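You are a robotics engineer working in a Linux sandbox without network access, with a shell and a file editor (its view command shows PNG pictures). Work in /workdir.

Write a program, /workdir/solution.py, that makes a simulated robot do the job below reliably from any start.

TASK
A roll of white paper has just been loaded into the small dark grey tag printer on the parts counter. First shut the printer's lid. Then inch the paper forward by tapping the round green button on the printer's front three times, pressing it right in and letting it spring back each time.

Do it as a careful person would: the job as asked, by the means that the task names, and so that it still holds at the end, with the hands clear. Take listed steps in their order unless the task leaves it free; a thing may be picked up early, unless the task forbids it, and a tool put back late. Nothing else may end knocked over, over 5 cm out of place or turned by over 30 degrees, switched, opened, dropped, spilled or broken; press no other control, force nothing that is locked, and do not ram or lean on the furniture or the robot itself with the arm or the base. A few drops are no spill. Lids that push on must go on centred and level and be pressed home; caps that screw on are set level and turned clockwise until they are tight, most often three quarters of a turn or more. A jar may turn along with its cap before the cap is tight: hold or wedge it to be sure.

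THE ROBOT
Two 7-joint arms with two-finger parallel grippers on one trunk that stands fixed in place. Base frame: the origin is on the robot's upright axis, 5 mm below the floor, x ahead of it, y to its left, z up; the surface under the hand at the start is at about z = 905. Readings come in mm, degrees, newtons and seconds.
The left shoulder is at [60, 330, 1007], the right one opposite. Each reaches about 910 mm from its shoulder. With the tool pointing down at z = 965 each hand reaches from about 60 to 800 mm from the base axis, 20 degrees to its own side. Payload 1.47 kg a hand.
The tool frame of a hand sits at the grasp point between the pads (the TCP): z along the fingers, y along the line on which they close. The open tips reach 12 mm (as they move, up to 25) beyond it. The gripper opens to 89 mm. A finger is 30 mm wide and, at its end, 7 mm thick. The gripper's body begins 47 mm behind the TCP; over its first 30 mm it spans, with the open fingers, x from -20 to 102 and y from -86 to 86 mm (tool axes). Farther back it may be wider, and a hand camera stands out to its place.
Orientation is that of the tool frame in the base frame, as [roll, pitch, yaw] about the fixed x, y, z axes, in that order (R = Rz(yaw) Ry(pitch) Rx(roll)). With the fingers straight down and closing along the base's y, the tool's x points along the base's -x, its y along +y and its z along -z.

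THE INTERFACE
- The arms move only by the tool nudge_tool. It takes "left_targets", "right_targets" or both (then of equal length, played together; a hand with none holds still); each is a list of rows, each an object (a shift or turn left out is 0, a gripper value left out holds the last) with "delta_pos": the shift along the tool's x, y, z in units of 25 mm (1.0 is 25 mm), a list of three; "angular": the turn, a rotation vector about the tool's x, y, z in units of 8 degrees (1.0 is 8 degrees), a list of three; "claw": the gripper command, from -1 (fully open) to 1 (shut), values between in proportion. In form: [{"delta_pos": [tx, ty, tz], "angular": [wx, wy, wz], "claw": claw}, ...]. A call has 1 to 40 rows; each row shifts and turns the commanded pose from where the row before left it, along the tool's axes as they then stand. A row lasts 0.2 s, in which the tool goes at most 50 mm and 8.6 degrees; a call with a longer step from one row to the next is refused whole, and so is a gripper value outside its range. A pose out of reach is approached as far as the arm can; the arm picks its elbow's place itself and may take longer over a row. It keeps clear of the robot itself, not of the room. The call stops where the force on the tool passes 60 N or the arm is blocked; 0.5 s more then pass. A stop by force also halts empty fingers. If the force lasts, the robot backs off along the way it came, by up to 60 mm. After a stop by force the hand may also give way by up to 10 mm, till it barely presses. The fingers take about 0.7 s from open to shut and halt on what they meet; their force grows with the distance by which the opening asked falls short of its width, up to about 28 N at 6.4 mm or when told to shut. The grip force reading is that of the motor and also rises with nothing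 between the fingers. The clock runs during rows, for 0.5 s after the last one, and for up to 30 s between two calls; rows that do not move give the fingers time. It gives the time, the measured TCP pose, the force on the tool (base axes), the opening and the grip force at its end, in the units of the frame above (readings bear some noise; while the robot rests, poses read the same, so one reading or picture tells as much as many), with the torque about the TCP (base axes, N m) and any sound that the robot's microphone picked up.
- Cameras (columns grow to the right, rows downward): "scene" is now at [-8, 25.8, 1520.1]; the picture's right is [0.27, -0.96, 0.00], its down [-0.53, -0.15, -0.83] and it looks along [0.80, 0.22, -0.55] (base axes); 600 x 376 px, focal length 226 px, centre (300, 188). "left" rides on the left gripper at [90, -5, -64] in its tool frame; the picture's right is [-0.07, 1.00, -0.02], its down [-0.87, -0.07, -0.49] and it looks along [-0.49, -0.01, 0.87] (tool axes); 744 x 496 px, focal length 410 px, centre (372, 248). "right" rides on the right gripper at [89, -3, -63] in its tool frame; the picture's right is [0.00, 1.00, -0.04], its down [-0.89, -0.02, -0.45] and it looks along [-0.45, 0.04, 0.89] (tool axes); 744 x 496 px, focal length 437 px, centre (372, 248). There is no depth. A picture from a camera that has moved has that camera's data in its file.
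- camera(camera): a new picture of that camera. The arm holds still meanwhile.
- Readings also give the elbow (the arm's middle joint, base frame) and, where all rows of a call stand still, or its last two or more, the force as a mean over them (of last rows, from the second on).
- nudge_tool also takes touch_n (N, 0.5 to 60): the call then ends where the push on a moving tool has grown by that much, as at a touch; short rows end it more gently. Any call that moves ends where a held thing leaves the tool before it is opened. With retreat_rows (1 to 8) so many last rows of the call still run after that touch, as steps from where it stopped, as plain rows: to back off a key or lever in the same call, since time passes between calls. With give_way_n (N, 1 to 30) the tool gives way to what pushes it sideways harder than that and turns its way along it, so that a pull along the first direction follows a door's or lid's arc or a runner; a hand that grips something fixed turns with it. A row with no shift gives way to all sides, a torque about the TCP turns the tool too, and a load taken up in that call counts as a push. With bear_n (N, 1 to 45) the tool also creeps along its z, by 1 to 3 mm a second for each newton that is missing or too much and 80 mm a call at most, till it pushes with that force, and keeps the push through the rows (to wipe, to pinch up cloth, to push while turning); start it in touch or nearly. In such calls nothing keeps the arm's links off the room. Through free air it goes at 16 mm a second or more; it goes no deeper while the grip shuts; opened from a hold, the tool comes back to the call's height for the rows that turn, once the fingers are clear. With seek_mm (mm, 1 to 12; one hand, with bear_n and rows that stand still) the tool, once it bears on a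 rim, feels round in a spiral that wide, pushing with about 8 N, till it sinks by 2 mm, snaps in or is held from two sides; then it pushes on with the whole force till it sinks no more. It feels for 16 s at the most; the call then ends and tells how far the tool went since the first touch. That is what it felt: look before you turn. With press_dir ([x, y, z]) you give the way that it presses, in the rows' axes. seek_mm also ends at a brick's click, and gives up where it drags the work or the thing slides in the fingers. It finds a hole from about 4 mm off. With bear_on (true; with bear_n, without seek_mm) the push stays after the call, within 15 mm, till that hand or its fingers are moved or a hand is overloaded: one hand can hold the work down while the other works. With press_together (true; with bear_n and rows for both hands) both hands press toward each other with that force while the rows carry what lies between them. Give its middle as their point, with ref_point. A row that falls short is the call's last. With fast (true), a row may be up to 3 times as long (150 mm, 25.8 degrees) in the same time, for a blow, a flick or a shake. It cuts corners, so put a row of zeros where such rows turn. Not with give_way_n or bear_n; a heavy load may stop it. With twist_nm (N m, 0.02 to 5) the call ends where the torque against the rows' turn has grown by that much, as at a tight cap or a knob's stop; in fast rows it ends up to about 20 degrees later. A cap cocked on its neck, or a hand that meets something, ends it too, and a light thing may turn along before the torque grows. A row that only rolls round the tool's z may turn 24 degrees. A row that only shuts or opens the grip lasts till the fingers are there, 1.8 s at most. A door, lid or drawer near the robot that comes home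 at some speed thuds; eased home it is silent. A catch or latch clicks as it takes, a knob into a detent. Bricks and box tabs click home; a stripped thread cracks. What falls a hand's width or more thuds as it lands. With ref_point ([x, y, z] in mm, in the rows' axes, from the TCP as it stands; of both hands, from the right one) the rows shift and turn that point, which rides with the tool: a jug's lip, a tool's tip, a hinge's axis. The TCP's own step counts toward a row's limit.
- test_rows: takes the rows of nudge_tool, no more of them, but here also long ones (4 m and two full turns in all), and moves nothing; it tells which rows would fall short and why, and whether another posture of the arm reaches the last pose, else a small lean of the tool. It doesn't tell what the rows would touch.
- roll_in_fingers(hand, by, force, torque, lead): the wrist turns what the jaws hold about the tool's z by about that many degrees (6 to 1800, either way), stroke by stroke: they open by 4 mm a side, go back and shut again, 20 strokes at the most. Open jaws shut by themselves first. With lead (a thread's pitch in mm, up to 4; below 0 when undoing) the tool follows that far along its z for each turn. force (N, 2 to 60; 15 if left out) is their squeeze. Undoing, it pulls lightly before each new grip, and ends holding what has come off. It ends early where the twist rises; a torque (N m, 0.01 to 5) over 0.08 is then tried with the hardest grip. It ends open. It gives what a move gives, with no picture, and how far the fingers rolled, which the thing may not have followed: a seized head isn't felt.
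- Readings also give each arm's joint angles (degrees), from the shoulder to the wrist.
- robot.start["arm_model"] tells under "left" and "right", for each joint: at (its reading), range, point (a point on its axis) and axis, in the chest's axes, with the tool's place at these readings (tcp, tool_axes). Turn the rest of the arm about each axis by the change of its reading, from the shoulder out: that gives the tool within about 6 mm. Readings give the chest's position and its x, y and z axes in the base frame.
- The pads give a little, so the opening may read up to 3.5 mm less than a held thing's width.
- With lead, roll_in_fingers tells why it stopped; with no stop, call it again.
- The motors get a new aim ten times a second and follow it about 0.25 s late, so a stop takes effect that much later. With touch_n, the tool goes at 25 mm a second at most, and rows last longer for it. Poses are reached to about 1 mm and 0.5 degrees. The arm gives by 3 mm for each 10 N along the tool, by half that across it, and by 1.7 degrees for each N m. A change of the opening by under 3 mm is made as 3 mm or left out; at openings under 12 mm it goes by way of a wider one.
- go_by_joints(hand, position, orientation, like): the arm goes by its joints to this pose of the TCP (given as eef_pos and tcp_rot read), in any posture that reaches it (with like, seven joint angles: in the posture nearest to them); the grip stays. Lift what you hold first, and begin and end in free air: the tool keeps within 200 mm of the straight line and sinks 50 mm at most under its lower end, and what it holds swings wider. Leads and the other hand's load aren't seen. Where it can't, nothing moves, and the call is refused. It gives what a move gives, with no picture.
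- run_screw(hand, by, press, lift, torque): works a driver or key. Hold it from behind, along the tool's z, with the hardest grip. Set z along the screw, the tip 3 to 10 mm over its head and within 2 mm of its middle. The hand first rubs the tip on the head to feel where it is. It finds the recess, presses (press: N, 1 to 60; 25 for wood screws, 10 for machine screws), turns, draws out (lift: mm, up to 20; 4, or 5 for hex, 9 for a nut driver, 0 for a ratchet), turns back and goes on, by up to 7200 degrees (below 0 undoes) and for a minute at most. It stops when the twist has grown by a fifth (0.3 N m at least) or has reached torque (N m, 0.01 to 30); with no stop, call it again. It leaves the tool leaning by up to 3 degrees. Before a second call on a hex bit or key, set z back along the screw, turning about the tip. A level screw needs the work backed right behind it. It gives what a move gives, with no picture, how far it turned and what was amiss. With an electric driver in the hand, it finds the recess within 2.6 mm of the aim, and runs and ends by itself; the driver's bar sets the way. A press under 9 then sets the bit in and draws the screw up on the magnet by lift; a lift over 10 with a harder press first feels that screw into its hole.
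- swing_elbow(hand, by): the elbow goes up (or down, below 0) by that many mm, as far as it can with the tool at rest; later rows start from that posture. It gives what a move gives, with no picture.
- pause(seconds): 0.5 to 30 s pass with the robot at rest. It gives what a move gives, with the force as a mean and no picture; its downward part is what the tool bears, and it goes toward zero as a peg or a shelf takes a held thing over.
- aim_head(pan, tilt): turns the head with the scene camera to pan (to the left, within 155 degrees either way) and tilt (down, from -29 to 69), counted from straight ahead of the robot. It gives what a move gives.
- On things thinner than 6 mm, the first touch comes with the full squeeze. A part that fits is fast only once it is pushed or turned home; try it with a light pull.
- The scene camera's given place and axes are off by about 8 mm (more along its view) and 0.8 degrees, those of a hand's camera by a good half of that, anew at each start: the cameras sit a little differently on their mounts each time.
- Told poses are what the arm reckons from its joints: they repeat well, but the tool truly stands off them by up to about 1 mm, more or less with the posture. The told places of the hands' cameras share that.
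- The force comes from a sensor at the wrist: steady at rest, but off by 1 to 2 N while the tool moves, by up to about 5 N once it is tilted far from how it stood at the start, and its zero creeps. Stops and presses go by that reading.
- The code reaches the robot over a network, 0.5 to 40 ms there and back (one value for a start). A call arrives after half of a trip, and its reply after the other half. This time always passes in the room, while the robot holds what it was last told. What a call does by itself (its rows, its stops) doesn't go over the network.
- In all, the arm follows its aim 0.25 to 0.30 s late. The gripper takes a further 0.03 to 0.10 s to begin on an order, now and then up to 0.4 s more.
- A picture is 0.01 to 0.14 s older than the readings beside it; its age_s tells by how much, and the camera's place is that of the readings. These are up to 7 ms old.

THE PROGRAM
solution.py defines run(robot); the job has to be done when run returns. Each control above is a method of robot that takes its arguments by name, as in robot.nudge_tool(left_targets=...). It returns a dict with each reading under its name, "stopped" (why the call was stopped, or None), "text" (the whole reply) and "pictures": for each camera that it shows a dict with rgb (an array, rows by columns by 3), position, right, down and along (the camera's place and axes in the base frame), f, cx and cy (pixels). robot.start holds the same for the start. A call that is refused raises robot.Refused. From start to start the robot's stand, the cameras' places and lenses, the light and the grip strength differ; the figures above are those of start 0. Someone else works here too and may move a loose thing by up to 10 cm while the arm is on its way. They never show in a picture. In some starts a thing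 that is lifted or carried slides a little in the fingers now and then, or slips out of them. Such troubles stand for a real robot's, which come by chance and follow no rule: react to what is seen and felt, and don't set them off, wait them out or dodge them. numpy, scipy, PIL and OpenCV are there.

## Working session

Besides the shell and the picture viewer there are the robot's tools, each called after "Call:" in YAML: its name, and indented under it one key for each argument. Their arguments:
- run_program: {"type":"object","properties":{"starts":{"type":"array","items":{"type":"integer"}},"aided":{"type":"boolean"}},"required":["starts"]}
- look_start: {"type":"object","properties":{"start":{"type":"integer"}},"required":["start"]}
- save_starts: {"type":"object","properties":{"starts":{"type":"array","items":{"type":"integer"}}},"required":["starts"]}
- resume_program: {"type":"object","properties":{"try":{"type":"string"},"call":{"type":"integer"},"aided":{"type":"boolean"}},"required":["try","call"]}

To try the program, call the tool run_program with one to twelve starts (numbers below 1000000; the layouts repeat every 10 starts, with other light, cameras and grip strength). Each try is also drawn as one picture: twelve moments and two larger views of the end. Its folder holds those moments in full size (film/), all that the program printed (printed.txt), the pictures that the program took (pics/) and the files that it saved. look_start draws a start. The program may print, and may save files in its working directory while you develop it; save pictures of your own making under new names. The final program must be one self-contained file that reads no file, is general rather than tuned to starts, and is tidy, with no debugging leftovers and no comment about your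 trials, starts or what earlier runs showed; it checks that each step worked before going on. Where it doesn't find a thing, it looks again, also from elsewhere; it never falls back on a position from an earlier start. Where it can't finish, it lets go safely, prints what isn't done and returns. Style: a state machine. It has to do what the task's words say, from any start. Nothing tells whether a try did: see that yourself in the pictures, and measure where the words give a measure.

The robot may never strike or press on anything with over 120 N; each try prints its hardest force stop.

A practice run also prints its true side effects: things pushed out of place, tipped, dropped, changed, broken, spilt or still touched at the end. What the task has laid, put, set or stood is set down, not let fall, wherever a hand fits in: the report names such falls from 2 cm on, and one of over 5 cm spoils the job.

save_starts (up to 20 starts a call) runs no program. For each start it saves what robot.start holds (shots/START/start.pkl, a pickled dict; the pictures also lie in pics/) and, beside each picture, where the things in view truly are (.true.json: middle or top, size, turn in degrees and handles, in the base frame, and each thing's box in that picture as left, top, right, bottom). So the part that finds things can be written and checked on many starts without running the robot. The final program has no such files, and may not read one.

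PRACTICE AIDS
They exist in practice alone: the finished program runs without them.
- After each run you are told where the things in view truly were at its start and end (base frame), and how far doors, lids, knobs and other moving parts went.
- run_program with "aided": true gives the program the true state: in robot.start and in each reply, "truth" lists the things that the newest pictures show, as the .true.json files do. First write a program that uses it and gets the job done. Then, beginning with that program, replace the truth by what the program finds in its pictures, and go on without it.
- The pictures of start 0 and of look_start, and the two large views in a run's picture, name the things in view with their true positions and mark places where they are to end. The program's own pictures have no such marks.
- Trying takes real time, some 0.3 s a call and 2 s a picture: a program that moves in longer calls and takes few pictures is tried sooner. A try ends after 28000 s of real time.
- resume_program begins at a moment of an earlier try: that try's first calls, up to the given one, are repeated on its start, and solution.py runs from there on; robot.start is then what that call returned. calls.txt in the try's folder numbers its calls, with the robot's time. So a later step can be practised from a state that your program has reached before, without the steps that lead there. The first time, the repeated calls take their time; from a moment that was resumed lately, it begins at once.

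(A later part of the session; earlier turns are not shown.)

View /workdir/mine/over0.png

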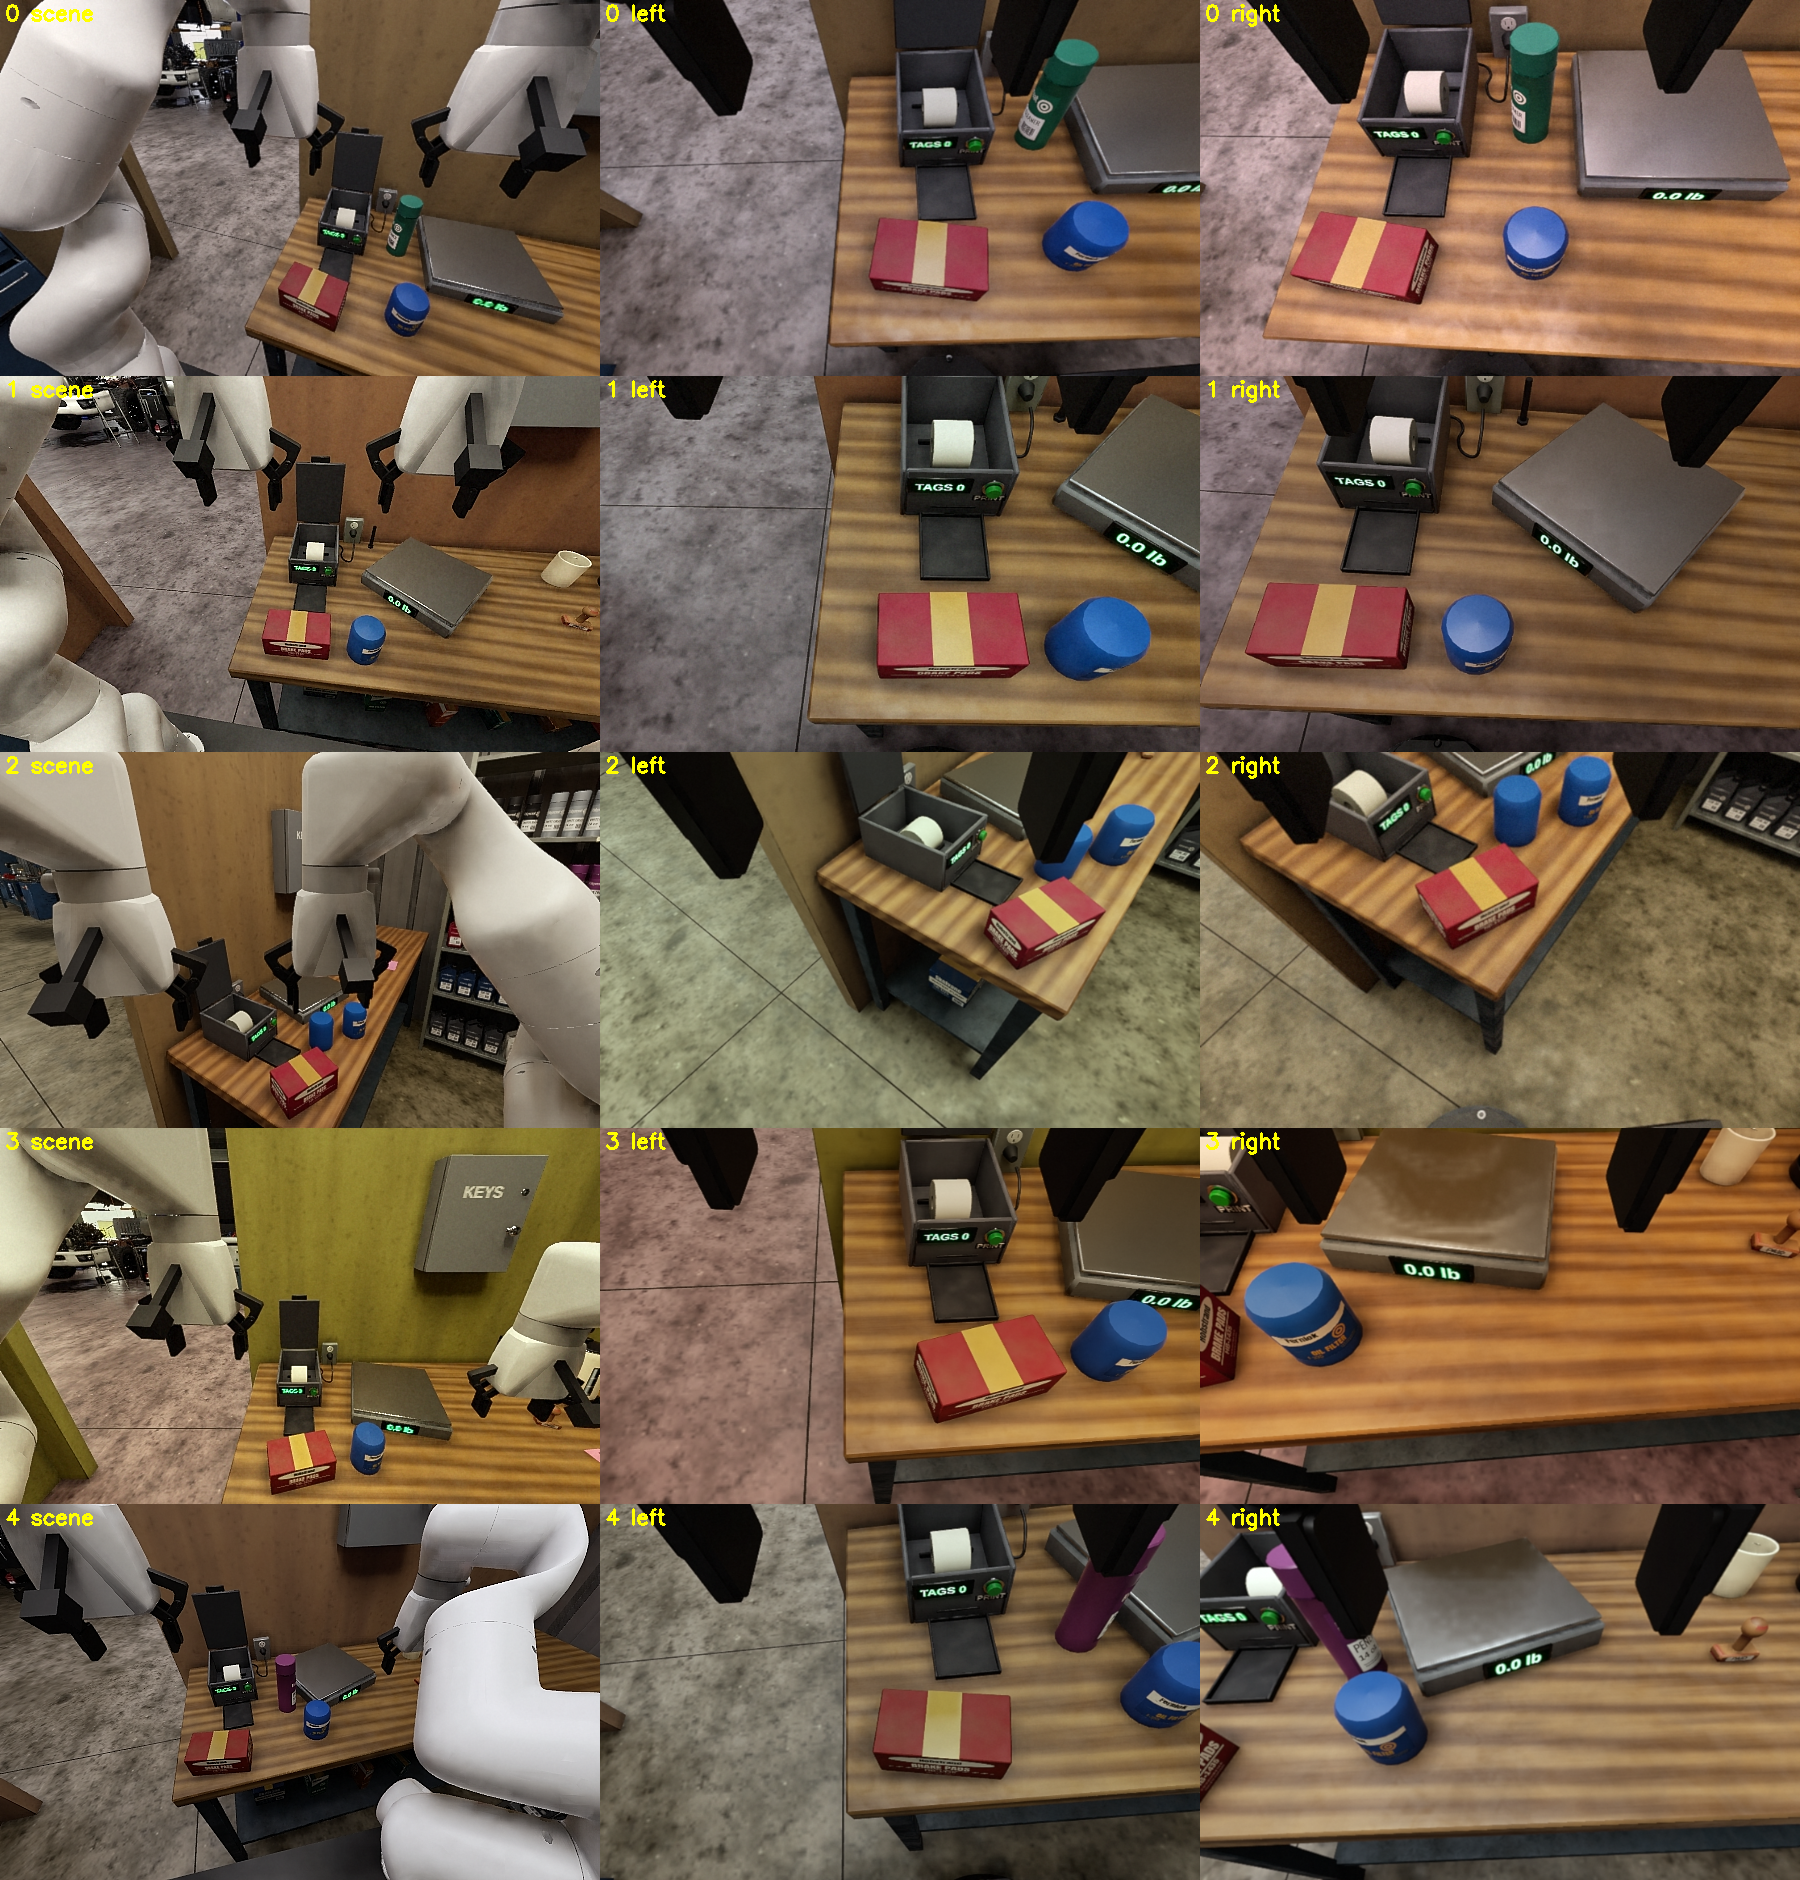

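View /workdir/mine/over1.png

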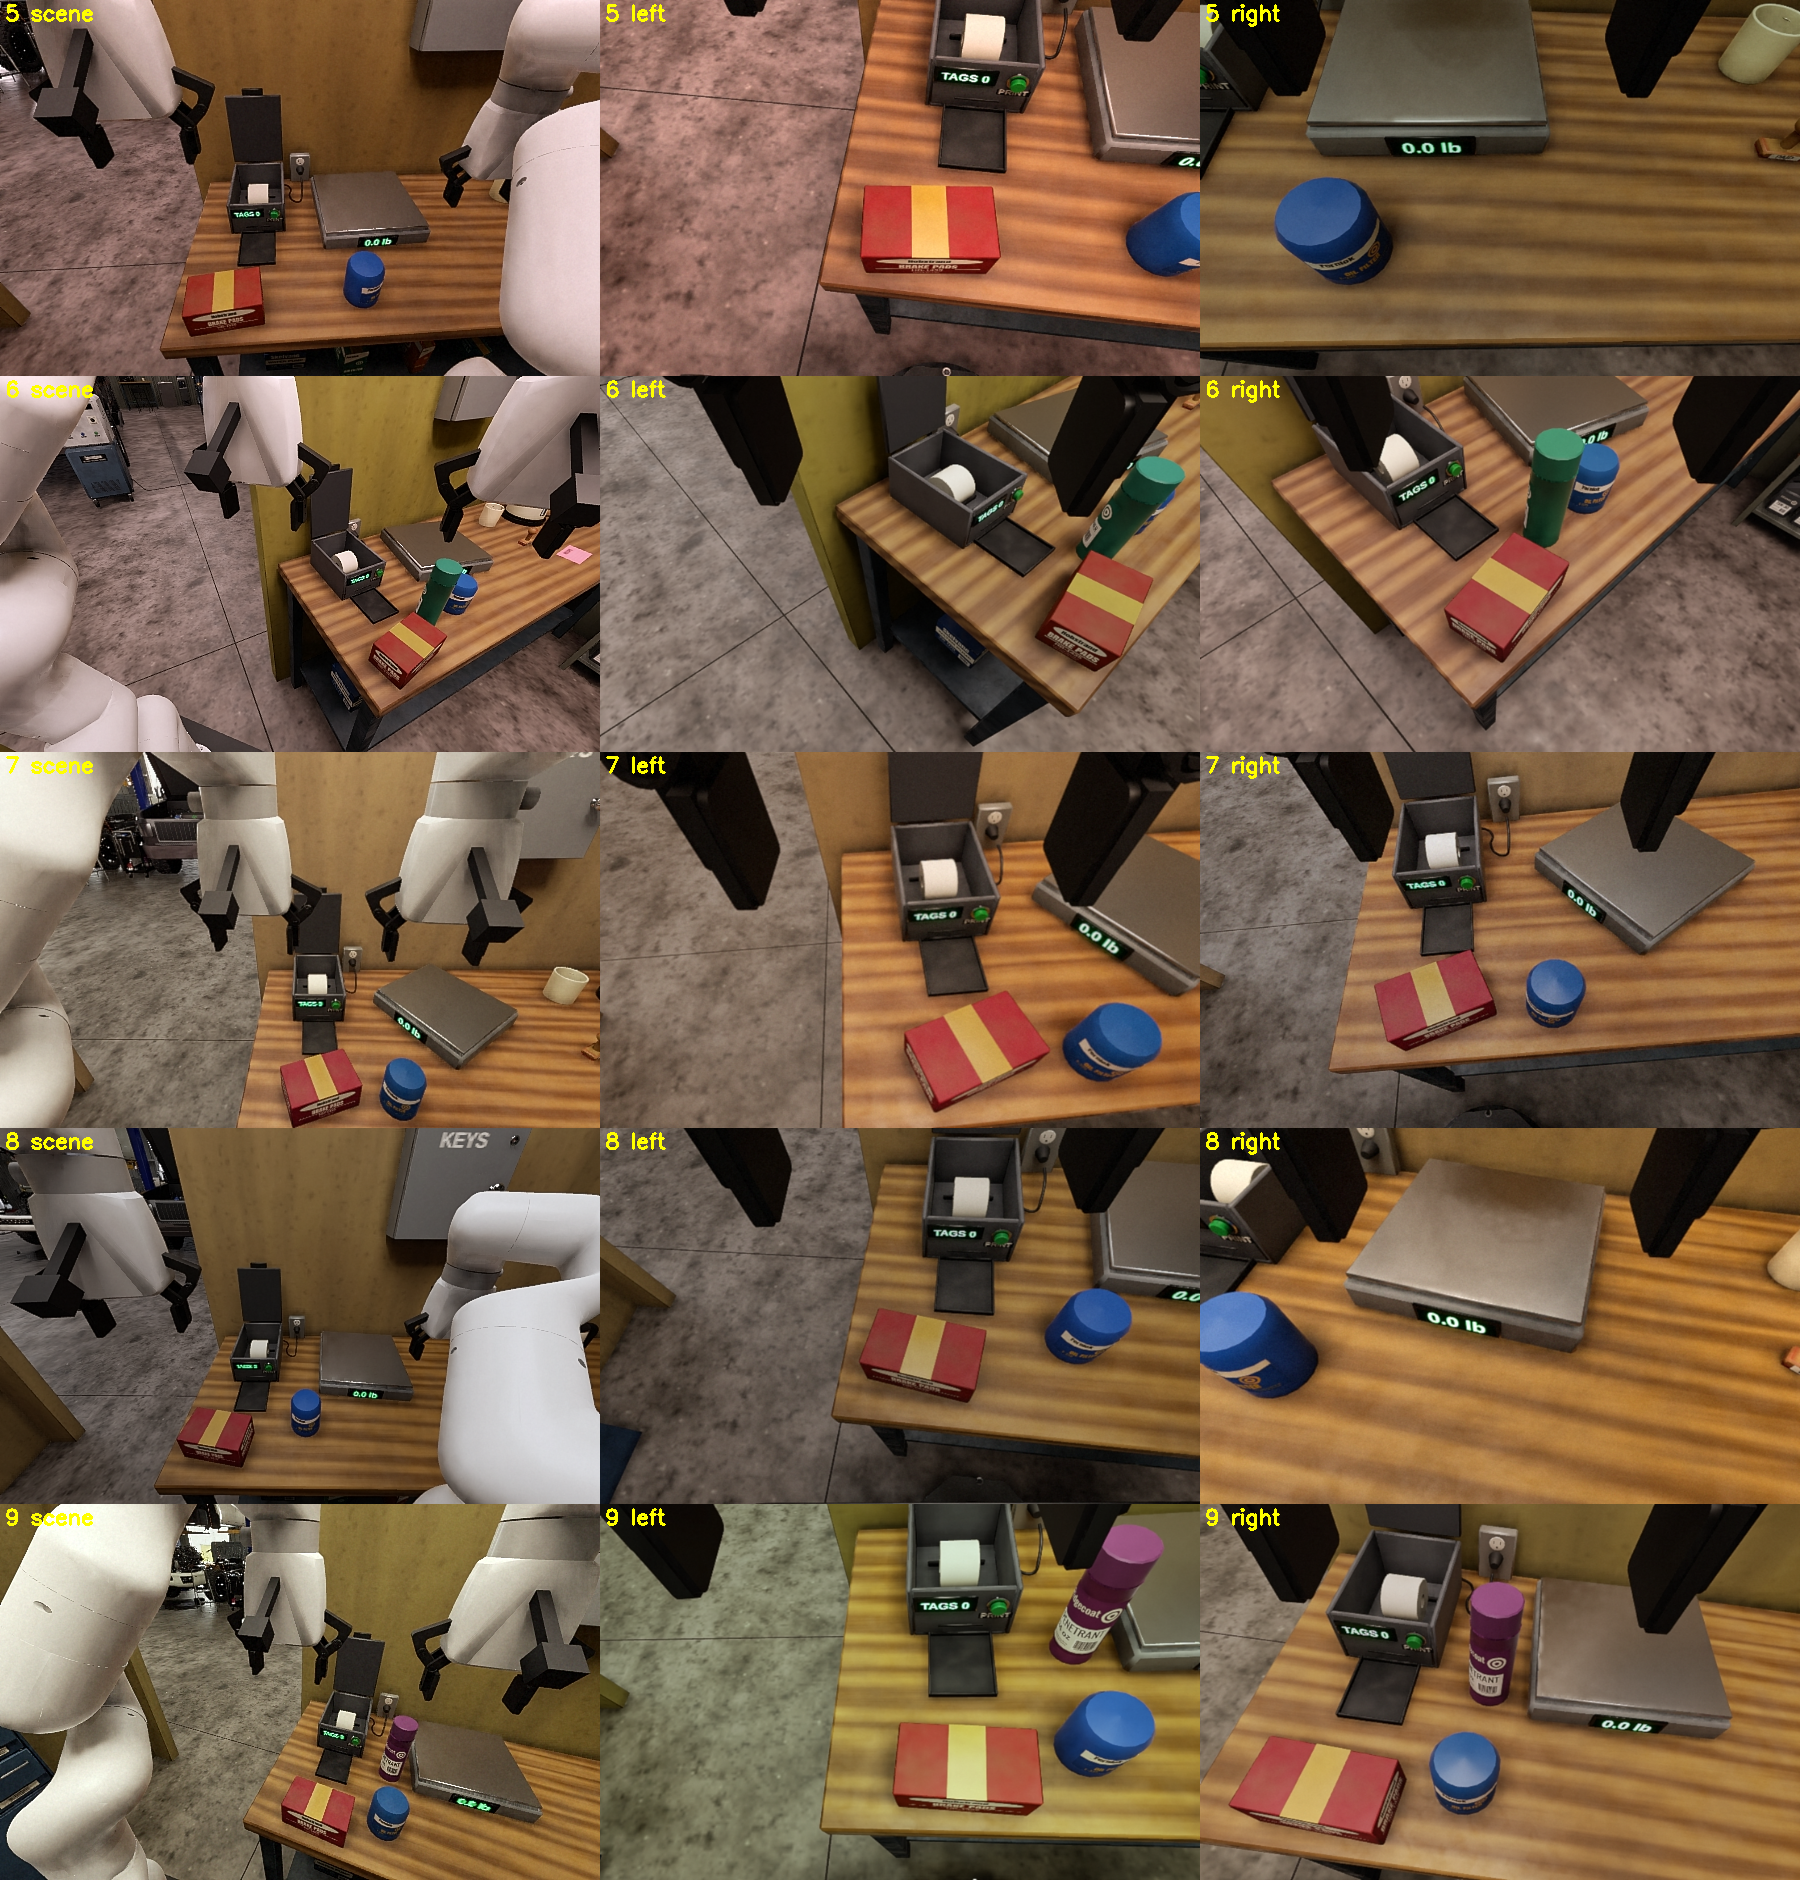

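```bash
cd /workdir && python3 -c "
import pickle,json,numpy as np
for s in range(20):
    d=pickle.load(open(f'shots/{s}/start.pkl','rb'))
    T={}
    for c in ['scene','left','right']:
        for t in json.load(open(f'shots/{s}/pics/000_{c}.true.json'))['things']: T[t['name']]=t
    print('==',s,d['left_eef_pos'],d['right_eef_pos'],d['head pan, tilt'],d['chest position'])
    for n,t in T.items():
        if 'print' in n: print('   ',{k:v for k,v in t.items() if k not in('box','moves')})
        else: print('   ',n,t['centre'],t.get('size'),t.get('foot_top_z'))
"
```

```text
== 0 [288.3, 137.6, 1361.3] [298.7, -116.0, 1361.2] [15.4, 33.6] [-0.1, 0.1, 1007.1]
    {'name': 'printer lid', 'centre': [771.0, 32.0, 1134.0], 'handles': [[783.0, 32.0, 1251.0]], 'axis': [0.05, 1.0, 0.0], 'pivot': [761.0, 33.0, 1022.0], 'now': 95.0, 'shut_open': [0.0, 95.0]}
    {'name': 'print button', 'centre': [530.0, -6.0, 982.0], 'handles': [[525.0, -6.0, 982.0]], 'axis': [1.0, -0.05, 0.0], 'now': -0.0, 'shut_open': [0.0, 4.0]}
    brake cleaner can cap [600.0, -145.0, 1096.0] [64.0, 64.0, 40.0] [1076.0, 1116.0]
    delivered oil filter [356.0, -141.0, 960.0] [86.0, 84.0, 110.0] [905.0, 1015.0]
    delivered brake pads box [341.0, 91.0, 945.0] [159.0, 96.0, 79.0] [905.0, 984.0]
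== 1 [287.6, 141.1, 1346.8] [301.3, -110.1, 1346.3] [8.8, 40.8] [-0.2, 0.0, 1006.9]
    {'name': 'printer lid', 'centre': [779.0, 66.0, 1121.0], 'handles': [[778.0, 66.0, 1238.0]], 'axis': [-0.03, 1.0, 0.0], 'pivot': [782.0, 66.0, 1008.0], 'now': 88.5, 'shut_open': [0.0, 95.0]}
    {'name': 'print button', 'centre': [554.0, 10.0, 968.0], 'handles': [[549.0, 10.0, 968.0]], 'axis': [1.0, 0.03, 0.0], 'now': -0.0, 'shut_open': [0.0, 4.0]}
    delivered oil filter [341.0, -100.0, 946.0] [86.0, 84.0, 110.0] [891.0, 1001.0]
    delivered brake pads box [343.0, 75.0, 929.0] [168.0, 93.0, 77.0] [891.0, 967.0]
== 2 [288.8, 138.8, 1351.1] [304.9, -98.9, 1350.8] [-6.8, 19.1] [0.1, -0.3, 1007.0]
    {'name': 'printer lid', 'centre': [875.0, 195.0, 1124.0], 'handles': [[882.0, 204.0, 1241.0]], 'axis': [-0.77, 0.63, 0.0], 'pivot': [868.0, 187.0, 1012.0], 'now': 95.0, 'shut_open': [0.0, 95.0]}
    {'name': 'print button', 'centre': [762.0, -22.0, 972.0], 'handles': [[759.0, -26.0, 972.0]], 'axis': [0.63, 0.77, 0.0], 'now': -0.0, 'shut_open': [0.0, 4.0]}
== 3 [268.1, 175.1, 1365.7] [327.7, -330.4, 1229.3] [5.5, 23.2] [0.0, -0.0, 1006.9]
    {'name': 'printer lid', 'centre': [827.0, 90.0, 1139.0], 'handles': [[826.0, 90.0, 1257.0]], 'axis': [-0.09, 1.0, 0.0], 'pivot': [829.0, 91.0, 1027.0], 'now': 88.9, 'shut_open': [0.0, 95.0]}
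    {'name': 'print button', 'centre': [605.0, 20.0, 987.0], 'handles': [[600.0, 19.0, 987.0]], 'axis': [1.0, 0.09, 0.0], 'now': -0.0, 'shut_open': [0.0, 4.0]}
    delivered oil filter [433.0, -134.0, 964.0] [86.0, 84.0, 110.0] [909.0, 1020.0]
    scale pan [679.0, -273.0, 967.0] None None
== 4 [287.9, 142.8, 1356.3] [327.4, -329.7, 1229.2] [-12.1, 42.0] [-0.1, -0.1, 1007.2]
    {'name': 'printer lid', 'centre': [838.0, 95.0, 1130.0], 'handles': [[835.0, 95.0, 1248.0]], 'axis': [-0.05, 1.0, 0.0], 'pivot': [842.0, 95.0, 1018.0], 'now': 87.8, 'shut_open': [0.0, 95.0]}
    {'name': 'print button', 'centre': [616.0, 33.0, 978.0], 'handles': [[611.0, 33.0, 978.0]], 'axis': [1.0, 0.05, 0.0], 'now': -0.0, 'shut_open': [0.0, 4.0]}
    delivered oil filter [442.0, -173.0, 955.0] [86.0, 84.0, 110.0] [900.0, 1010.0]
    penetrant can cap [571.0, -98.0, 1091.0] [64.0, 64.0, 40.0] [1071.0, 1111.0]
    penetrant can [571.0, -98.0, 998.0] [66.0, 64.0, 196.0] [900.0, 1096.0]
    delivered brake pads box [391.0, 124.0, 939.0] [163.0, 94.0, 78.0] [900.0, 978.0]
== 5 [289.4, 137.2, 1351.9] [327.3, -330.4, 1229.1] [-4.3, 36.5] [-0.0, -0.1, 1007.0]
    {'name': 'printer lid', 'centre': [827.0, 51.0, 1125.0], 'handles': [[826.0, 51.0, 1243.0]], 'axis': [0.02, 1.0, 0.0], 'pivot': [828.0, 51.0, 1013.0], 'now': 89.0, 'shut_open': [0.0, 95.0]}
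    {'name': 'print button', 'centre': [598.0, 6.0, 973.0], 'handles': [[593.0, 6.0, 973.0]], 'axis': [1.0, -0.02, 0.0], 'now': -0.0, 'shut_open': [0.0, 4.0]}
    delivered oil filter [387.0, -193.0, 950.0] [86.0, 84.0, 110.0] [895.0, 1005.0]
    delivered brake pads box [368.0, 118.0, 935.0] [158.0, 96.0, 79.0] [895.0, 974.0]
    scale pan [674.0, -273.0, 953.0] None None
== 6 [267.2, 176.7, 1348.1] [304.2, -101.4, 1348.0] [19.1, 38.4] [-0.1, -0.1, 1007.1]
    {'name': 'printer lid', 'centre': [802.0, 198.0, 1121.0], 'handles': [[810.0, 206.0, 1238.0]], 'axis': [-0.71, 0.7, 0.0], 'pivot': [795.0, 190.0, 1009.0], 'now': 95.0, 'shut_open': [0.0, 95.0]}
    {'name': 'print button', 'centre': [670.0, -8.0, 969.0], 'handles': [[667.0, -12.0, 969.0]], 'axis': [0.7, 0.71, 0.0], 'now': -0.0, 'shut_open': [0.0, 4.0]}
    brake cleaner can cap [591.0, -161.0, 1082.0] [64.0, 64.0, 40.0] [1062.0, 1102.0]
    delivered brake pads box [442.0, -105.0, 930.0] [167.0, 99.0, 76.0] [892.0, 968.0]
== 7 [302.6, 105.0, 1349.3] [298.3, -116.7, 1349.5] [5.7, 29.1] [0.0, -0.0, 1007.0]
    {'name': 'printer lid', 'centre': [826.0, 46.0, 1123.0], 'handles': [[838.0, 47.0, 1240.0]], 'axis': [-0.09, 1.0, 0.0], 'pivot': [816.0, 45.0, 1011.0], 'now': 95.0, 'shut_open': [0.0, 95.0]}
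    {'name': 'print button', 'centre': [592.0, -25.0, 971.0], 'handles': [[587.0, -25.0, 971.0]], 'axis': [1.0, 0.09, 0.0], 'now': -0.0, 'shut_open': [0.0, 4.0]}
    delivered oil filter [374.0, -170.0, 948.0] [86.0, 84.0, 110.0] [893.0, 1003.0]
    delivered brake pads box [370.0, 13.0, 931.0] [160.0, 99.0, 76.0] [893.0, 970.0]
== 8 [274.2, 165.4, 1363.9] [327.1, -330.3, 1229.5] [-5.8, 32.2] [0.1, 0.1, 1006.9]
    {'name': 'printer lid', 'centre': [810.0, 50.0, 1137.0], 'handles': [[821.0, 49.0, 1254.0]], 'axis': [0.12, 0.99, 0.0], 'pivot': [799.0, 51.0, 1025.0], 'now': 95.0, 'shut_open': [0.0, 95.0]}
    {'name': 'print button', 'centre': [566.0, 29.0, 985.0], 'handles': [[561.0, 29.0, 985.0]], 'axis': [0.99, -0.12, 0.0], 'now': -0.0, 'shut_open': [0.0, 4.0]}
    delivered oil filter [405.0, -75.0, 962.0] [86.0, 84.0, 110.0] [907.0, 1017.0]
    scale pan [618.0, -310.0, 965.0] None None
    core scale [618.0, -310.0, 932.0] [300.0, 300.0, 50.0] [907.0, 957.0]
    delivered brake pads box [371.0, 161.0, 946.0] [159.0, 94.0, 78.0] [907.0, 985.0]
== 9 [296.0, 124.8, 1359.2] [297.6, -118.7, 1359.1] [16.2, 32.5] [-0.0, 0.0, 1006.8]
    {'name': 'printer lid', 'centre': [813.0, 27.0, 1133.0], 'handles': [[819.0, 26.0, 1250.0]], 'axis': [0.07, 1.0, 0.0], 'pivot': [807.0, 27.0, 1020.0], 'now': 92.4, 'shut_open': [0.0, 95.0]}
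    {'name': 'print button', 'centre': [575.0, -7.0, 980.0], 'handles': [[571.0, -7.0, 980.0]], 'axis': [1.0, -0.07, 0.0], 'now': -0.0, 'shut_open': [0.0, 4.0]}
    penetrant can cap [547.0, -125.0, 1093.0] [64.0, 64.0, 40.0] [1073.0, 1113.0]
    delivered oil filter [376.0, -104.0, 958.0] [86.0, 84.0, 110.0] [903.0, 1013.0]
    delivered brake pads box [344.0, 65.0, 941.0] [164.0, 93.0, 76.0] [903.0, 979.0]
    penetrant can [547.0, -125.0, 1001.0] [66.0, 64.0, 196.0] [903.0, 1099.0]
== 10 [281.3, 153.2, 1361.2] [327.2, -329.9, 1229.4] [-7.8, 36.6] [0.1, -0.1, 1007.1]
    {'name': 'printer lid', 'centre': [771.0, 32.0, 1134.0], 'handles': [[783.0, 32.0, 1251.0]], 'axis': [0.05, 1.0, 0.0], 'pivot': [761.0, 33.0, 1022.0], 'now': 95.0, 'shut_open': [0.0, 95.0]}
    {'name': 'print button', 'centre': [530.0, -7.0, 982.0], 'handles': [[525.0, -6.0, 982.0]], 'axis': [1.0, -0.05, 0.0], 'now': -0.0, 'shut_open': [0.0, 4.0]}
    delivered oil filter [356.0, -141.0, 960.0] [86.0, 84.0, 110.0] [905.0, 1015.0]
    brake cleaner can cap [600.0, -145.0, 1096.0] [64.0, 64.0, 40.0] [1076.0, 1116.0]
    scale pan [595.0, -371.0, 962.0] None None
    core scale [595.0, -371.0, 930.0] [300.0, 300.0, 50.0] [905.0, 955.0]
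    brake cleaner can [600.0, -145.0, 1003.0] [66.0, 64.0, 196.0] [905.0, 1101.0]
    delivered brake pads box [341.0, 91.0, 945.0] [159.0, 96.0, 79.0] [905.0, 984.0]
== 11 [274.6, 164.2, 1347.4] [293.5, -128.0, 1347.0] [-6.7, 32.8] [0.2, 0.0, 1006.8]
    {'name': 'printer lid', 'centre': [779.0, 66.0, 1121.0], 'handles': [[778.0, 66.0, 1238.0]], 'axis': [-0.03, 1.0, 0.0], 'pivot': [782.0, 66.0, 1008.0], 'now': 88.5, 'shut_open': [0.0, 95.0]}
    {'name': 'print button', 'centre': [554.0, 10.0, 968.0], 'handles': [[549.0, 10.0, 968.0]], 'axis': [1.0, 0.03, 0.0], 'now': -0.0, 'shut_open': [0.0, 4.0]}
    delivered oil filter [341.0, -100.0, 946.0] [86.0, 84.0, 110.0] [891.0, 1001.0]
    delivered brake pads box [343.0, 75.0, 929.0] [168.0, 93.0, 77.0] [891.0, 967.0]
== 12 [260.4, 544.5, 1350.8] [299.1, -114.7, 1350.9] [22.8, 38.7] [-0.1, 0.2, 1007.0]
    {'name': 'printer lid', 'centre': [875.0, 195.0, 1124.0], 'handles': [[882.0, 204.0, 1241.0]], 'axis': [-0.77, 0.63, 0.0], 'pivot': [868.0, 187.0, 1012.0], 'now': 95.0, 'shut_open': [0.0, 95.0]}
    {'name': 'print button', 'centre': [762.0, -22.0, 972.0], 'handles': [[759.0, -26.0, 972.0]], 'axis': [0.63, 0.77, 0.0], 'now': -0.0, 'shut_open': [0.0, 4.0]}
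== 13 [276.8, 160.7, 1365.7] [326.9, -329.9, 1229.6] [-7.4, 37.1] [-0.0, 0.0, 1006.9]
    {'name': 'printer lid', 'centre': [827.0, 90.0, 1139.0], 'handles': [[826.0, 90.0, 1257.0]], 'axis': [-0.09, 1.0, 0.0], 'pivot': [829.0, 91.0, 1027.0], 'now': 88.9, 'shut_open': [0.0, 95.0]}
    {'name': 'print button', 'centre': [605.0, 20.0, 987.0], 'handles': [[600.0, 19.0, 987.0]], 'axis': [1.0, 0.09, 0.0], 'now': -0.0, 'shut_open': [0.0, 4.0]}
    delivered oil filter [433.0, -134.0, 964.0] [86.0, 84.0, 110.0] [909.0, 1020.0]
    scale pan [679.0, -273.0, 967.0] None None
    delivered brake pads box [392.0, 48.0, 947.0] [167.0, 94.0, 75.0] [909.0, 984.0]
== 14 [282.4, 151.5, 1356.4] [327.3, -329.8, 1229.4] [15.3, 40.2] [-0.1, 0.1, 1007.1]
    {'name': 'printer lid', 'centre': [838.0, 95.0, 1130.0], 'handles': [[835.0, 95.0, 1248.0]], 'axis': [-0.05, 1.0, 0.0], 'pivot': [842.0, 95.0, 1018.0], 'now': 87.8, 'shut_open': [0.0, 95.0]}
    {'name': 'print button', 'centre': [616.0, 33.0, 978.0], 'handles': [[611.0, 33.0, 978.0]], 'axis': [1.0, 0.05, 0.0], 'now': -0.0, 'shut_open': [0.0, 4.0]}
    delivered oil filter [442.0, -173.0, 955.0] [86.0, 84.0, 110.0] [900.0, 1010.0]
    penetrant can cap [571.0, -98.0, 1091.0] [64.0, 64.0, 40.0] [1071.0, 1111.0]
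    penetrant can [571.0, -98.0, 998.0] [66.0, 64.0, 196.0] [900.0, 1096.0]
    delivered brake pads box [391.0, 124.0, 939.0] [163.0, 94.0, 78.0] [900.0, 978.0]
== 15 [294.6, 126.3, 1351.6] [291.8, -133.3, 1351.4] [18.5, 29.4] [0.0, -0.1, 1006.9]
    {'name': 'printer lid', 'centre': [827.0, 51.0, 1125.0], 'handles': [[826.0, 51.0, 1243.0]], 'axis': [0.02, 1.0, 0.0], 'pivot': [828.0, 51.0, 1013.0], 'now': 89.0, 'shut_open': [0.0, 95.0]}
    {'name': 'print button', 'centre': [598.0, 6.0, 973.0], 'handles': [[593.0, 6.0, 973.0]], 'axis': [1.0, -0.02, 0.0], 'now': -0.0, 'shut_open': [0.0, 4.0]}
    delivered oil filter [387.0, -193.0, 950.0] [86.0, 84.0, 110.0] [895.0, 1005.0]
    delivered brake pads box [368.0, 118.0, 935.0] [158.0, 96.0, 79.0] [895.0, 974.0]
== 16 [284.5, 148.2, 1348.2] [298.9, -114.1, 1347.8] [21.4, 26.3] [0.1, -0.0, 1007.0]
    {'name': 'printer lid', 'centre': [802.0, 198.0, 1121.0], 'handles': [[810.0, 206.0, 1238.0]], 'axis': [-0.71, 0.7, 0.0], 'pivot': [795.0, 190.0, 1009.0], 'now': 95.0, 'shut_open': [0.0, 95.0]}
    {'name': 'print button', 'centre': [670.0, -8.0, 969.0], 'handles': [[667.0, -12.0, 969.0]], 'axis': [0.7, 0.71, 0.0], 'now': -0.0, 'shut_open': [0.0, 4.0]}
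    brake cleaner can cap [591.0, -161.0, 1082.0] [64.0, 64.0, 40.0] [1062.0, 1102.0]
    delivered brake pads box [442.0, -105.0, 930.0] [167.0, 99.0, 76.0] [892.0, 968.0]
== 17 [279.2, 156.5, 1349.1] [295.4, -122.8, 1349.6] [20.8, 37.5] [-0.1, 0.1, 1006.9]
    {'name': 'printer lid', 'centre': [826.0, 46.0, 1123.0], 'handles': [[838.0, 47.0, 1240.0]], 'axis': [-0.09, 1.0, 0.0], 'pivot': [816.0, 45.0, 1011.0], 'now': 95.0, 'shut_open': [0.0, 95.0]}
    {'name': 'print button', 'centre': [592.0, -25.0, 971.0], 'handles': [[587.0, -26.0, 971.0]], 'axis': [1.0, 0.09, 0.0], 'now': -0.0, 'shut_open': [0.0, 4.0]}
    delivered oil filter [374.0, -170.0, 948.0] [86.0, 84.0, 110.0] [893.0, 1003.0]
    delivered brake pads box [370.0, 13.0, 931.0] [160.0, 99.0, 76.0] [893.0, 970.0]
== 18 [272.5, 168.9, 1363.8] [327.2, -330.1, 1229.6] [10.8, 31.2] [-0.1, -0.1, 1007.0]
    {'name': 'printer lid', 'centre': [810.0, 50.0, 1137.0], 'handles': [[821.0, 49.0, 1254.0]], 'axis': [0.12, 0.99, 0.0], 'pivot': [799.0, 51.0, 1025.0], 'now': 95.0, 'shut_open': [0.0, 95.0]}
    {'name': 'print button', 'centre': [566.0, 29.0, 985.0], 'handles': [[561.0, 29.0, 985.0]], 'axis': [0.99, -0.12, 0.0], 'now': -0.0, 'shut_open': [0.0, 4.0]}
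    delivered oil filter [405.0, -75.0, 962.0] [86.0, 84.0, 110.0] [907.0, 1017.0]
    scale pan [618.0, -310.0, 965.0] None None
    core scale [618.0, -310.0, 932.0] [300.0, 300.0, 50.0] [907.0, 957.0]
    delivered brake pads box [371.0, 161.0, 946.0] [159.0, 94.0, 78.0] [907.0, 985.0]
== 19 [281.6, 153.0, 1359.4] [291.0, -135.4, 1359.3] [-1.8, 35.2] [0.0, -0.0, 1007.0]
    {'name': 'printer lid', 'centre': [813.0, 27.0, 1133.0], 'handles': [[819.0, 26.0, 1250.0]], 'axis': [0.07, 1.0, 0.0], 'pivot': [807.0, 27.0, 1020.0], 'now': 92.4, 'shut_open': [0.0, 95.0]}
    {'name': 'print button', 'centre': [575.0, -7.0, 980.0], 'handles': [[571.0, -7.0, 980.0]], 'axis': [1.0, -0.07, 0.0], 'now': -0.0, 'shut_open': [0.0, 4.0]}
    penetrant can cap [547.0, -125.0, 1093.0] [64.0, 64.0, 40.0] [1073.0, 1113.0]
    delivered oil filter [376.0, -104.0, 958.0] [86.0, 84.0, 110.0] [903.0, 1013.0]
    delivered brake pads box [344.0, 65.0, 941.0] [164.0, 93.0, 76.0] [903.0, 979.0]
    penetrant can [547.0, -125.0, 1001.0] [66.0, 64.0, 196.0] [903.0, 1099.0]
```

```bash
cd /workdir && cat > common.py <<'EOF'
import pickle,json,numpy as np,cv2
def load(s):
    d=pickle.load(open(f'/workdir/shots/{s}/start.pkl','rb'))
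    T={}
    for c in ['scene','left','right']:
        for t in json.load(open(f'/workdir/shots/{s}/pics/000_{c}.true.json'))['things']: T[t['name']]=t
    return d,T
def proj(p,X):
    X=np.asarray(X,float)-p['position']
    z=X@p['along']
    return np.stack([p['cx']+p['f']*(X@p['right'])/z,p['cy']+p['f']*(X@p['down'])/z],-1)
EOF
python3 -c "
from common import *
for s in range(10):
    d,T=load(s)
    b=np.array(T['print button']['handles'][0]);a=np.array(T['print button']['axis']);a/=np.linalg.norm(a)
    v=np.array([-a[1],a[0],0]);p=np.array(T['printer lid']['pivot'])
    h=np.array(T['printer lid']['handles'][0]);c=np.array(T['printer lid']['centre'])
    n=np.radians(T['printer lid']['now'])
    r=-a*np.cos(n)+np.array([0,0,1])*np.sin(n); t=a*np.sin(n)+np.array([0,0,1])*np.cos(n)
    print(s,np.round([(p-b)@a,(p-b)@v,(p-b)[2]],1),np.round([(h-p)@r,(h-p)@t,(c-p)@r,(c-p)@t],1))
ims=[]
for s,c in [(0,'right'),(3,'left'),(6,'left'),(5,'scene'),(2,'scene'),(3,'right')]:
    d,T=load(s);p=d['pictures'][c]
    m=proj(p,(np.array(T['print button']['centre'])+T['printer lid']['pivot'])/2+[0,0,60 if c=='scene' else 0]).astype(int)
    r=85 if c=='scene' else 130
    im=cv2.copyMakeBorder(p['rgb'],300,300,300,300,0)[m[1]+300-r:m[1]+300+r,m[0]+300-r:m[0]+300+r]
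    if c!='scene': im=im[::-1,::-1]
    im=(255*(im/255.)**0.6).astype(np.uint8)
    ims.append(cv2.resize(im,(600,600),interpolation=cv2.INTER_CUBIC))
cv2.imwrite('mine/z.png',np.vstack([np.hstack(ims[:3]),np.hstack(ims[3:])])[...,::-1])
"
```

```text
0 [233.8  50.7  40. ] [2.300e+02 2.000e+00 1.124e+02 2.000e-01]
1 [234.6  49.   40. ] [230.   2. 113.  -0.]
2 [233.9  50.5  40. ] [230.    2.  112.5   0.8]
3 [234.5  51.2  40. ] [2.30e+02 1.30e+00 1.12e+02 1.00e-01]
4 [233.8  50.4  40. ] [230.1   1.8 112.1   0.3]
5 [234.1  49.7  40. ] [230.   2. 112.   1.]
6 [233.7  50.7  40. ] [230.    1.9 112.5   0.8]
7 [234.4  49.2  40. ] [2.301e+02 2.000e+00 1.124e+02 2.000e-01]
8 [233.6  50.5  40. ] [230.1   2.  112.5   1.2]
9 [233.   50.4  40. ] [230.3   2.4 113.2   1.2]
```

View /workdir/mine/z.png

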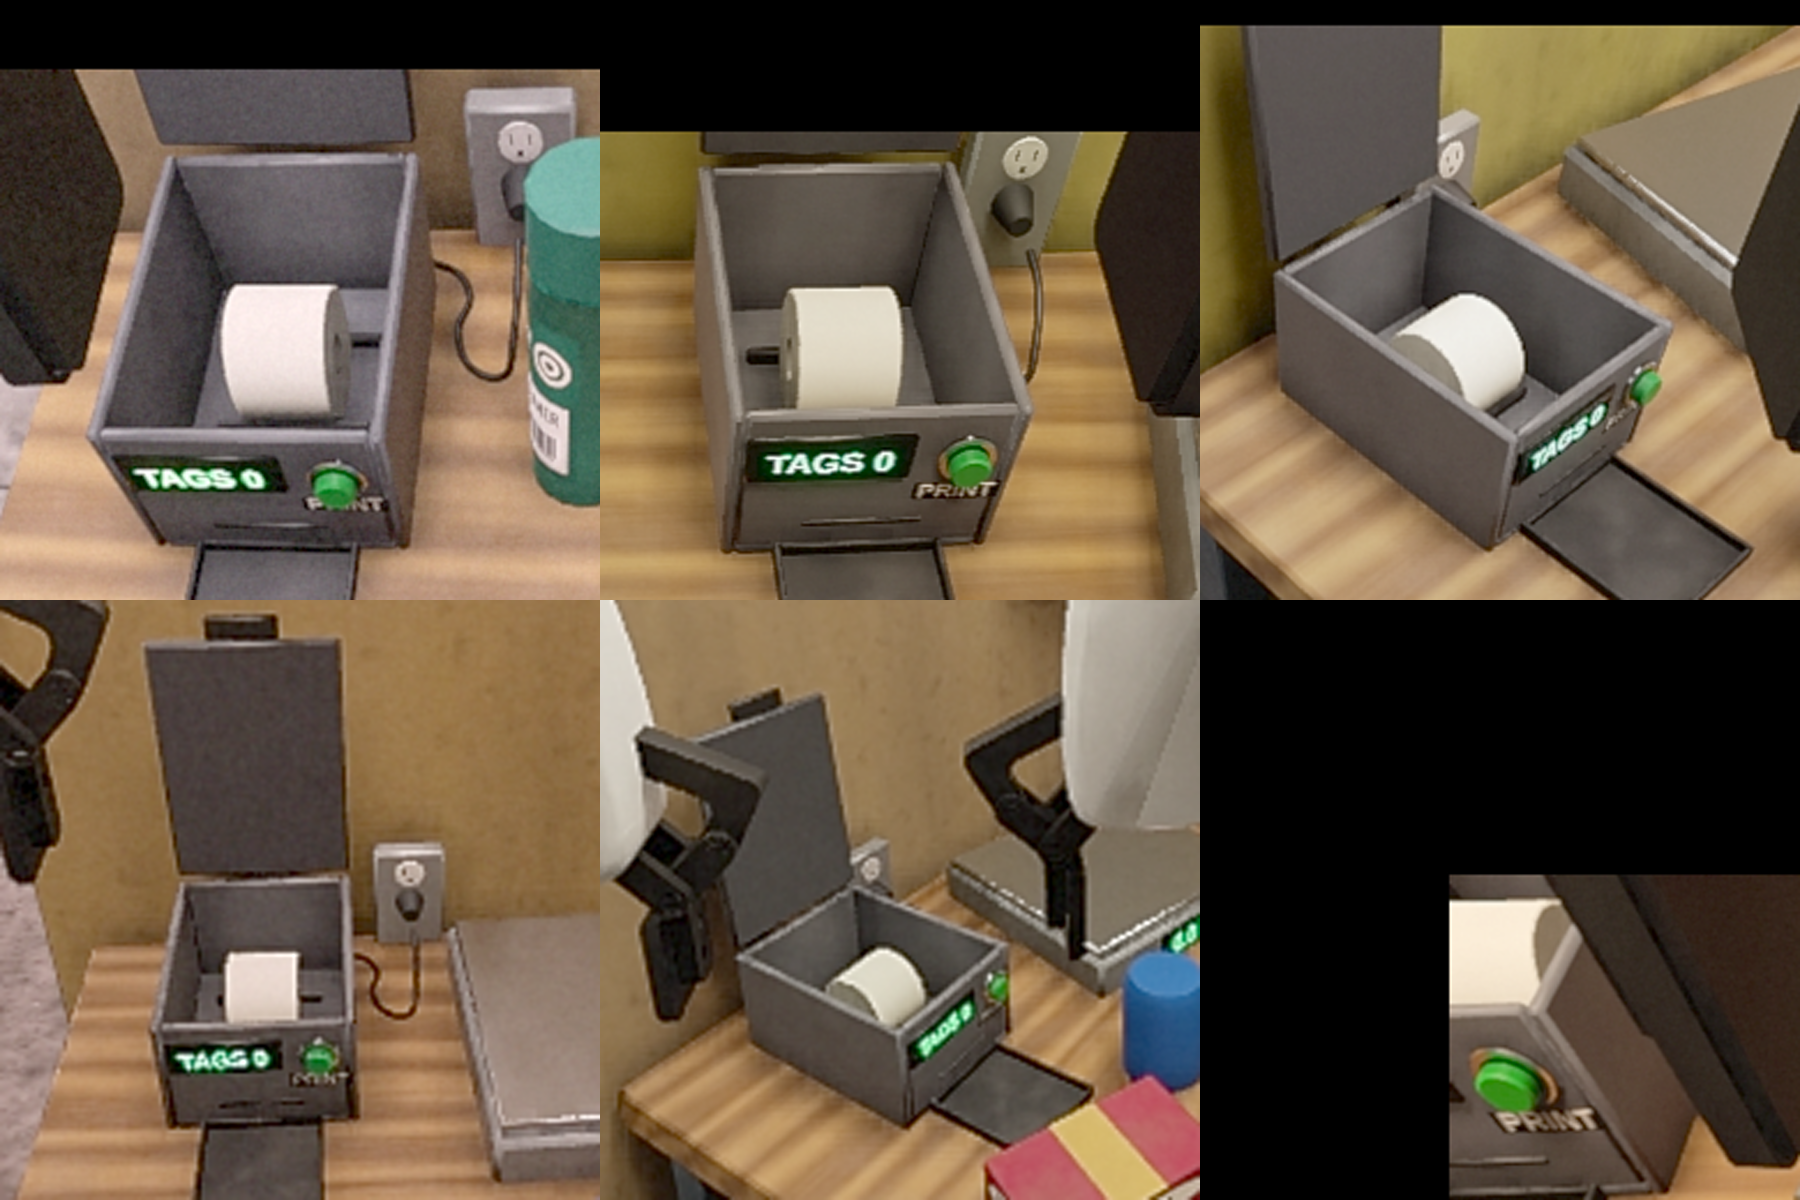

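```bash
cd /workdir && cat >> common.py <<'EOF'
def true_frame(T):
    b=np.array(T['print button']['handles'][0]);p=np.array(T['printer lid']['pivot'])
    d=p-b; yaw=np.arctan2(d[1],d[0])-np.arctan2(50,234)
    R=np.array([[np.cos(yaw),-np.sin(yaw),0],[np.sin(yaw),np.cos(yaw),0],[0,0,1]])
    # origin: foot of the front's middle (button face plane), x into the printer
    o=((b-R@[0,-50,77])+(p-R@[234,0,117]))/2
    return o,R,yaw
def rect(p,o,ex,ey,xr,yr,res):
    xs=np.arange(xr[0],xr[1],res);ys=np.arange(yr[0],yr[1],res)
    X=o+xs[None,:,None]*ex+ys[:,None,None]*ey
    q=proj(p,X).astype(np.float32)
    return cv2.remap(p['rgb'],q[...,0],q[...,1],cv2.INTER_CUBIC)
EOF
python3 -c "
from common import *
ims=[]
for s in range(10):
    d,T=load(s);o,R,yaw=true_frame(T)
    p=d['pictures']['scene']
    im=rect(p,o,-R[:,1],-R[:,0],(-300,300),(-400,400),1.667)
    for u in range(-300,400,100):
        y=int((400-u)/1.667);cv2.line(im,(0,y),(20,y),(255,255,0));cv2.putText(im,str(u),(22,y+4),0,0.4,(255,255,0))
    y=int((400-300)/1.667);cv2.line(im,(0,y),(360,y),(255,255,0))
    cv2.putText(im,f'{s} yaw {np.degrees(yaw):.0f}',(200,470),0,0.6,(255,255,0))
    ims.append(im)
    print(s,{n:np.round((np.array(t['centre'])-o)@R) for n,t in T.items() if 'print' not in n})
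cv2.imwrite('mine/z.png',np.vstack([np.hstack(ims[:5]),np.hstack(ims[5:])])[...,::-1])
"
```

```text
0 {'brake cleaner can cap': array([  81., -185.,  191.]), 'delivered oil filter': array([-162., -193.,   55.]), 'delivered brake pads box': array([-188.,   38.,   40.])}
1 {'delivered oil filter': array([-211., -155.,   55.]), 'delivered brake pads box': array([-204.,   20.,   38.])}
2 {}
3 {'delivered oil filter': array([-181., -187.,   54.]), 'scale pan': array([  51., -348.,   57.])}
4 {'delivered oil filter': array([-179., -247.,   54.]), 'penetrant can cap': array([ -47., -179.,  190.]), 'penetrant can': array([ -47., -179.,   97.]), 'delivered brake pads box': array([-215.,   52.,   38.])}
5 {'delivered oil filter': array([-202., -253.,   54.]), 'delivered brake pads box': array([-227.,   57.,   39.]), 'scale pan': array([  87., -327.,   57.])}
6 {'brake cleaner can cap': array([-160., -100.,  190.]), 'delivered brake pads box': array([-224.,   46.,   38.])}
7 {'delivered oil filter': array([-225., -176.,   54.]), 'delivered brake pads box': array([-213.,    7.,   37.])}
8 {'delivered oil filter': array([-143., -172.,   54.]), 'scale pan': array([  97., -380.,   57.]), 'core scale': array([  97., -380.,   24.]), 'delivered brake pads box': array([-204.,   59.,   38.])}
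9 {'penetrant can cap': array([ -16., -169.,  190.]), 'delivered oil filter': array([-188., -160.,   55.]), 'delivered brake pads box': array([-231.,    7.,   38.]), 'penetrant can': array([ -16., -169.,   98.])}
```

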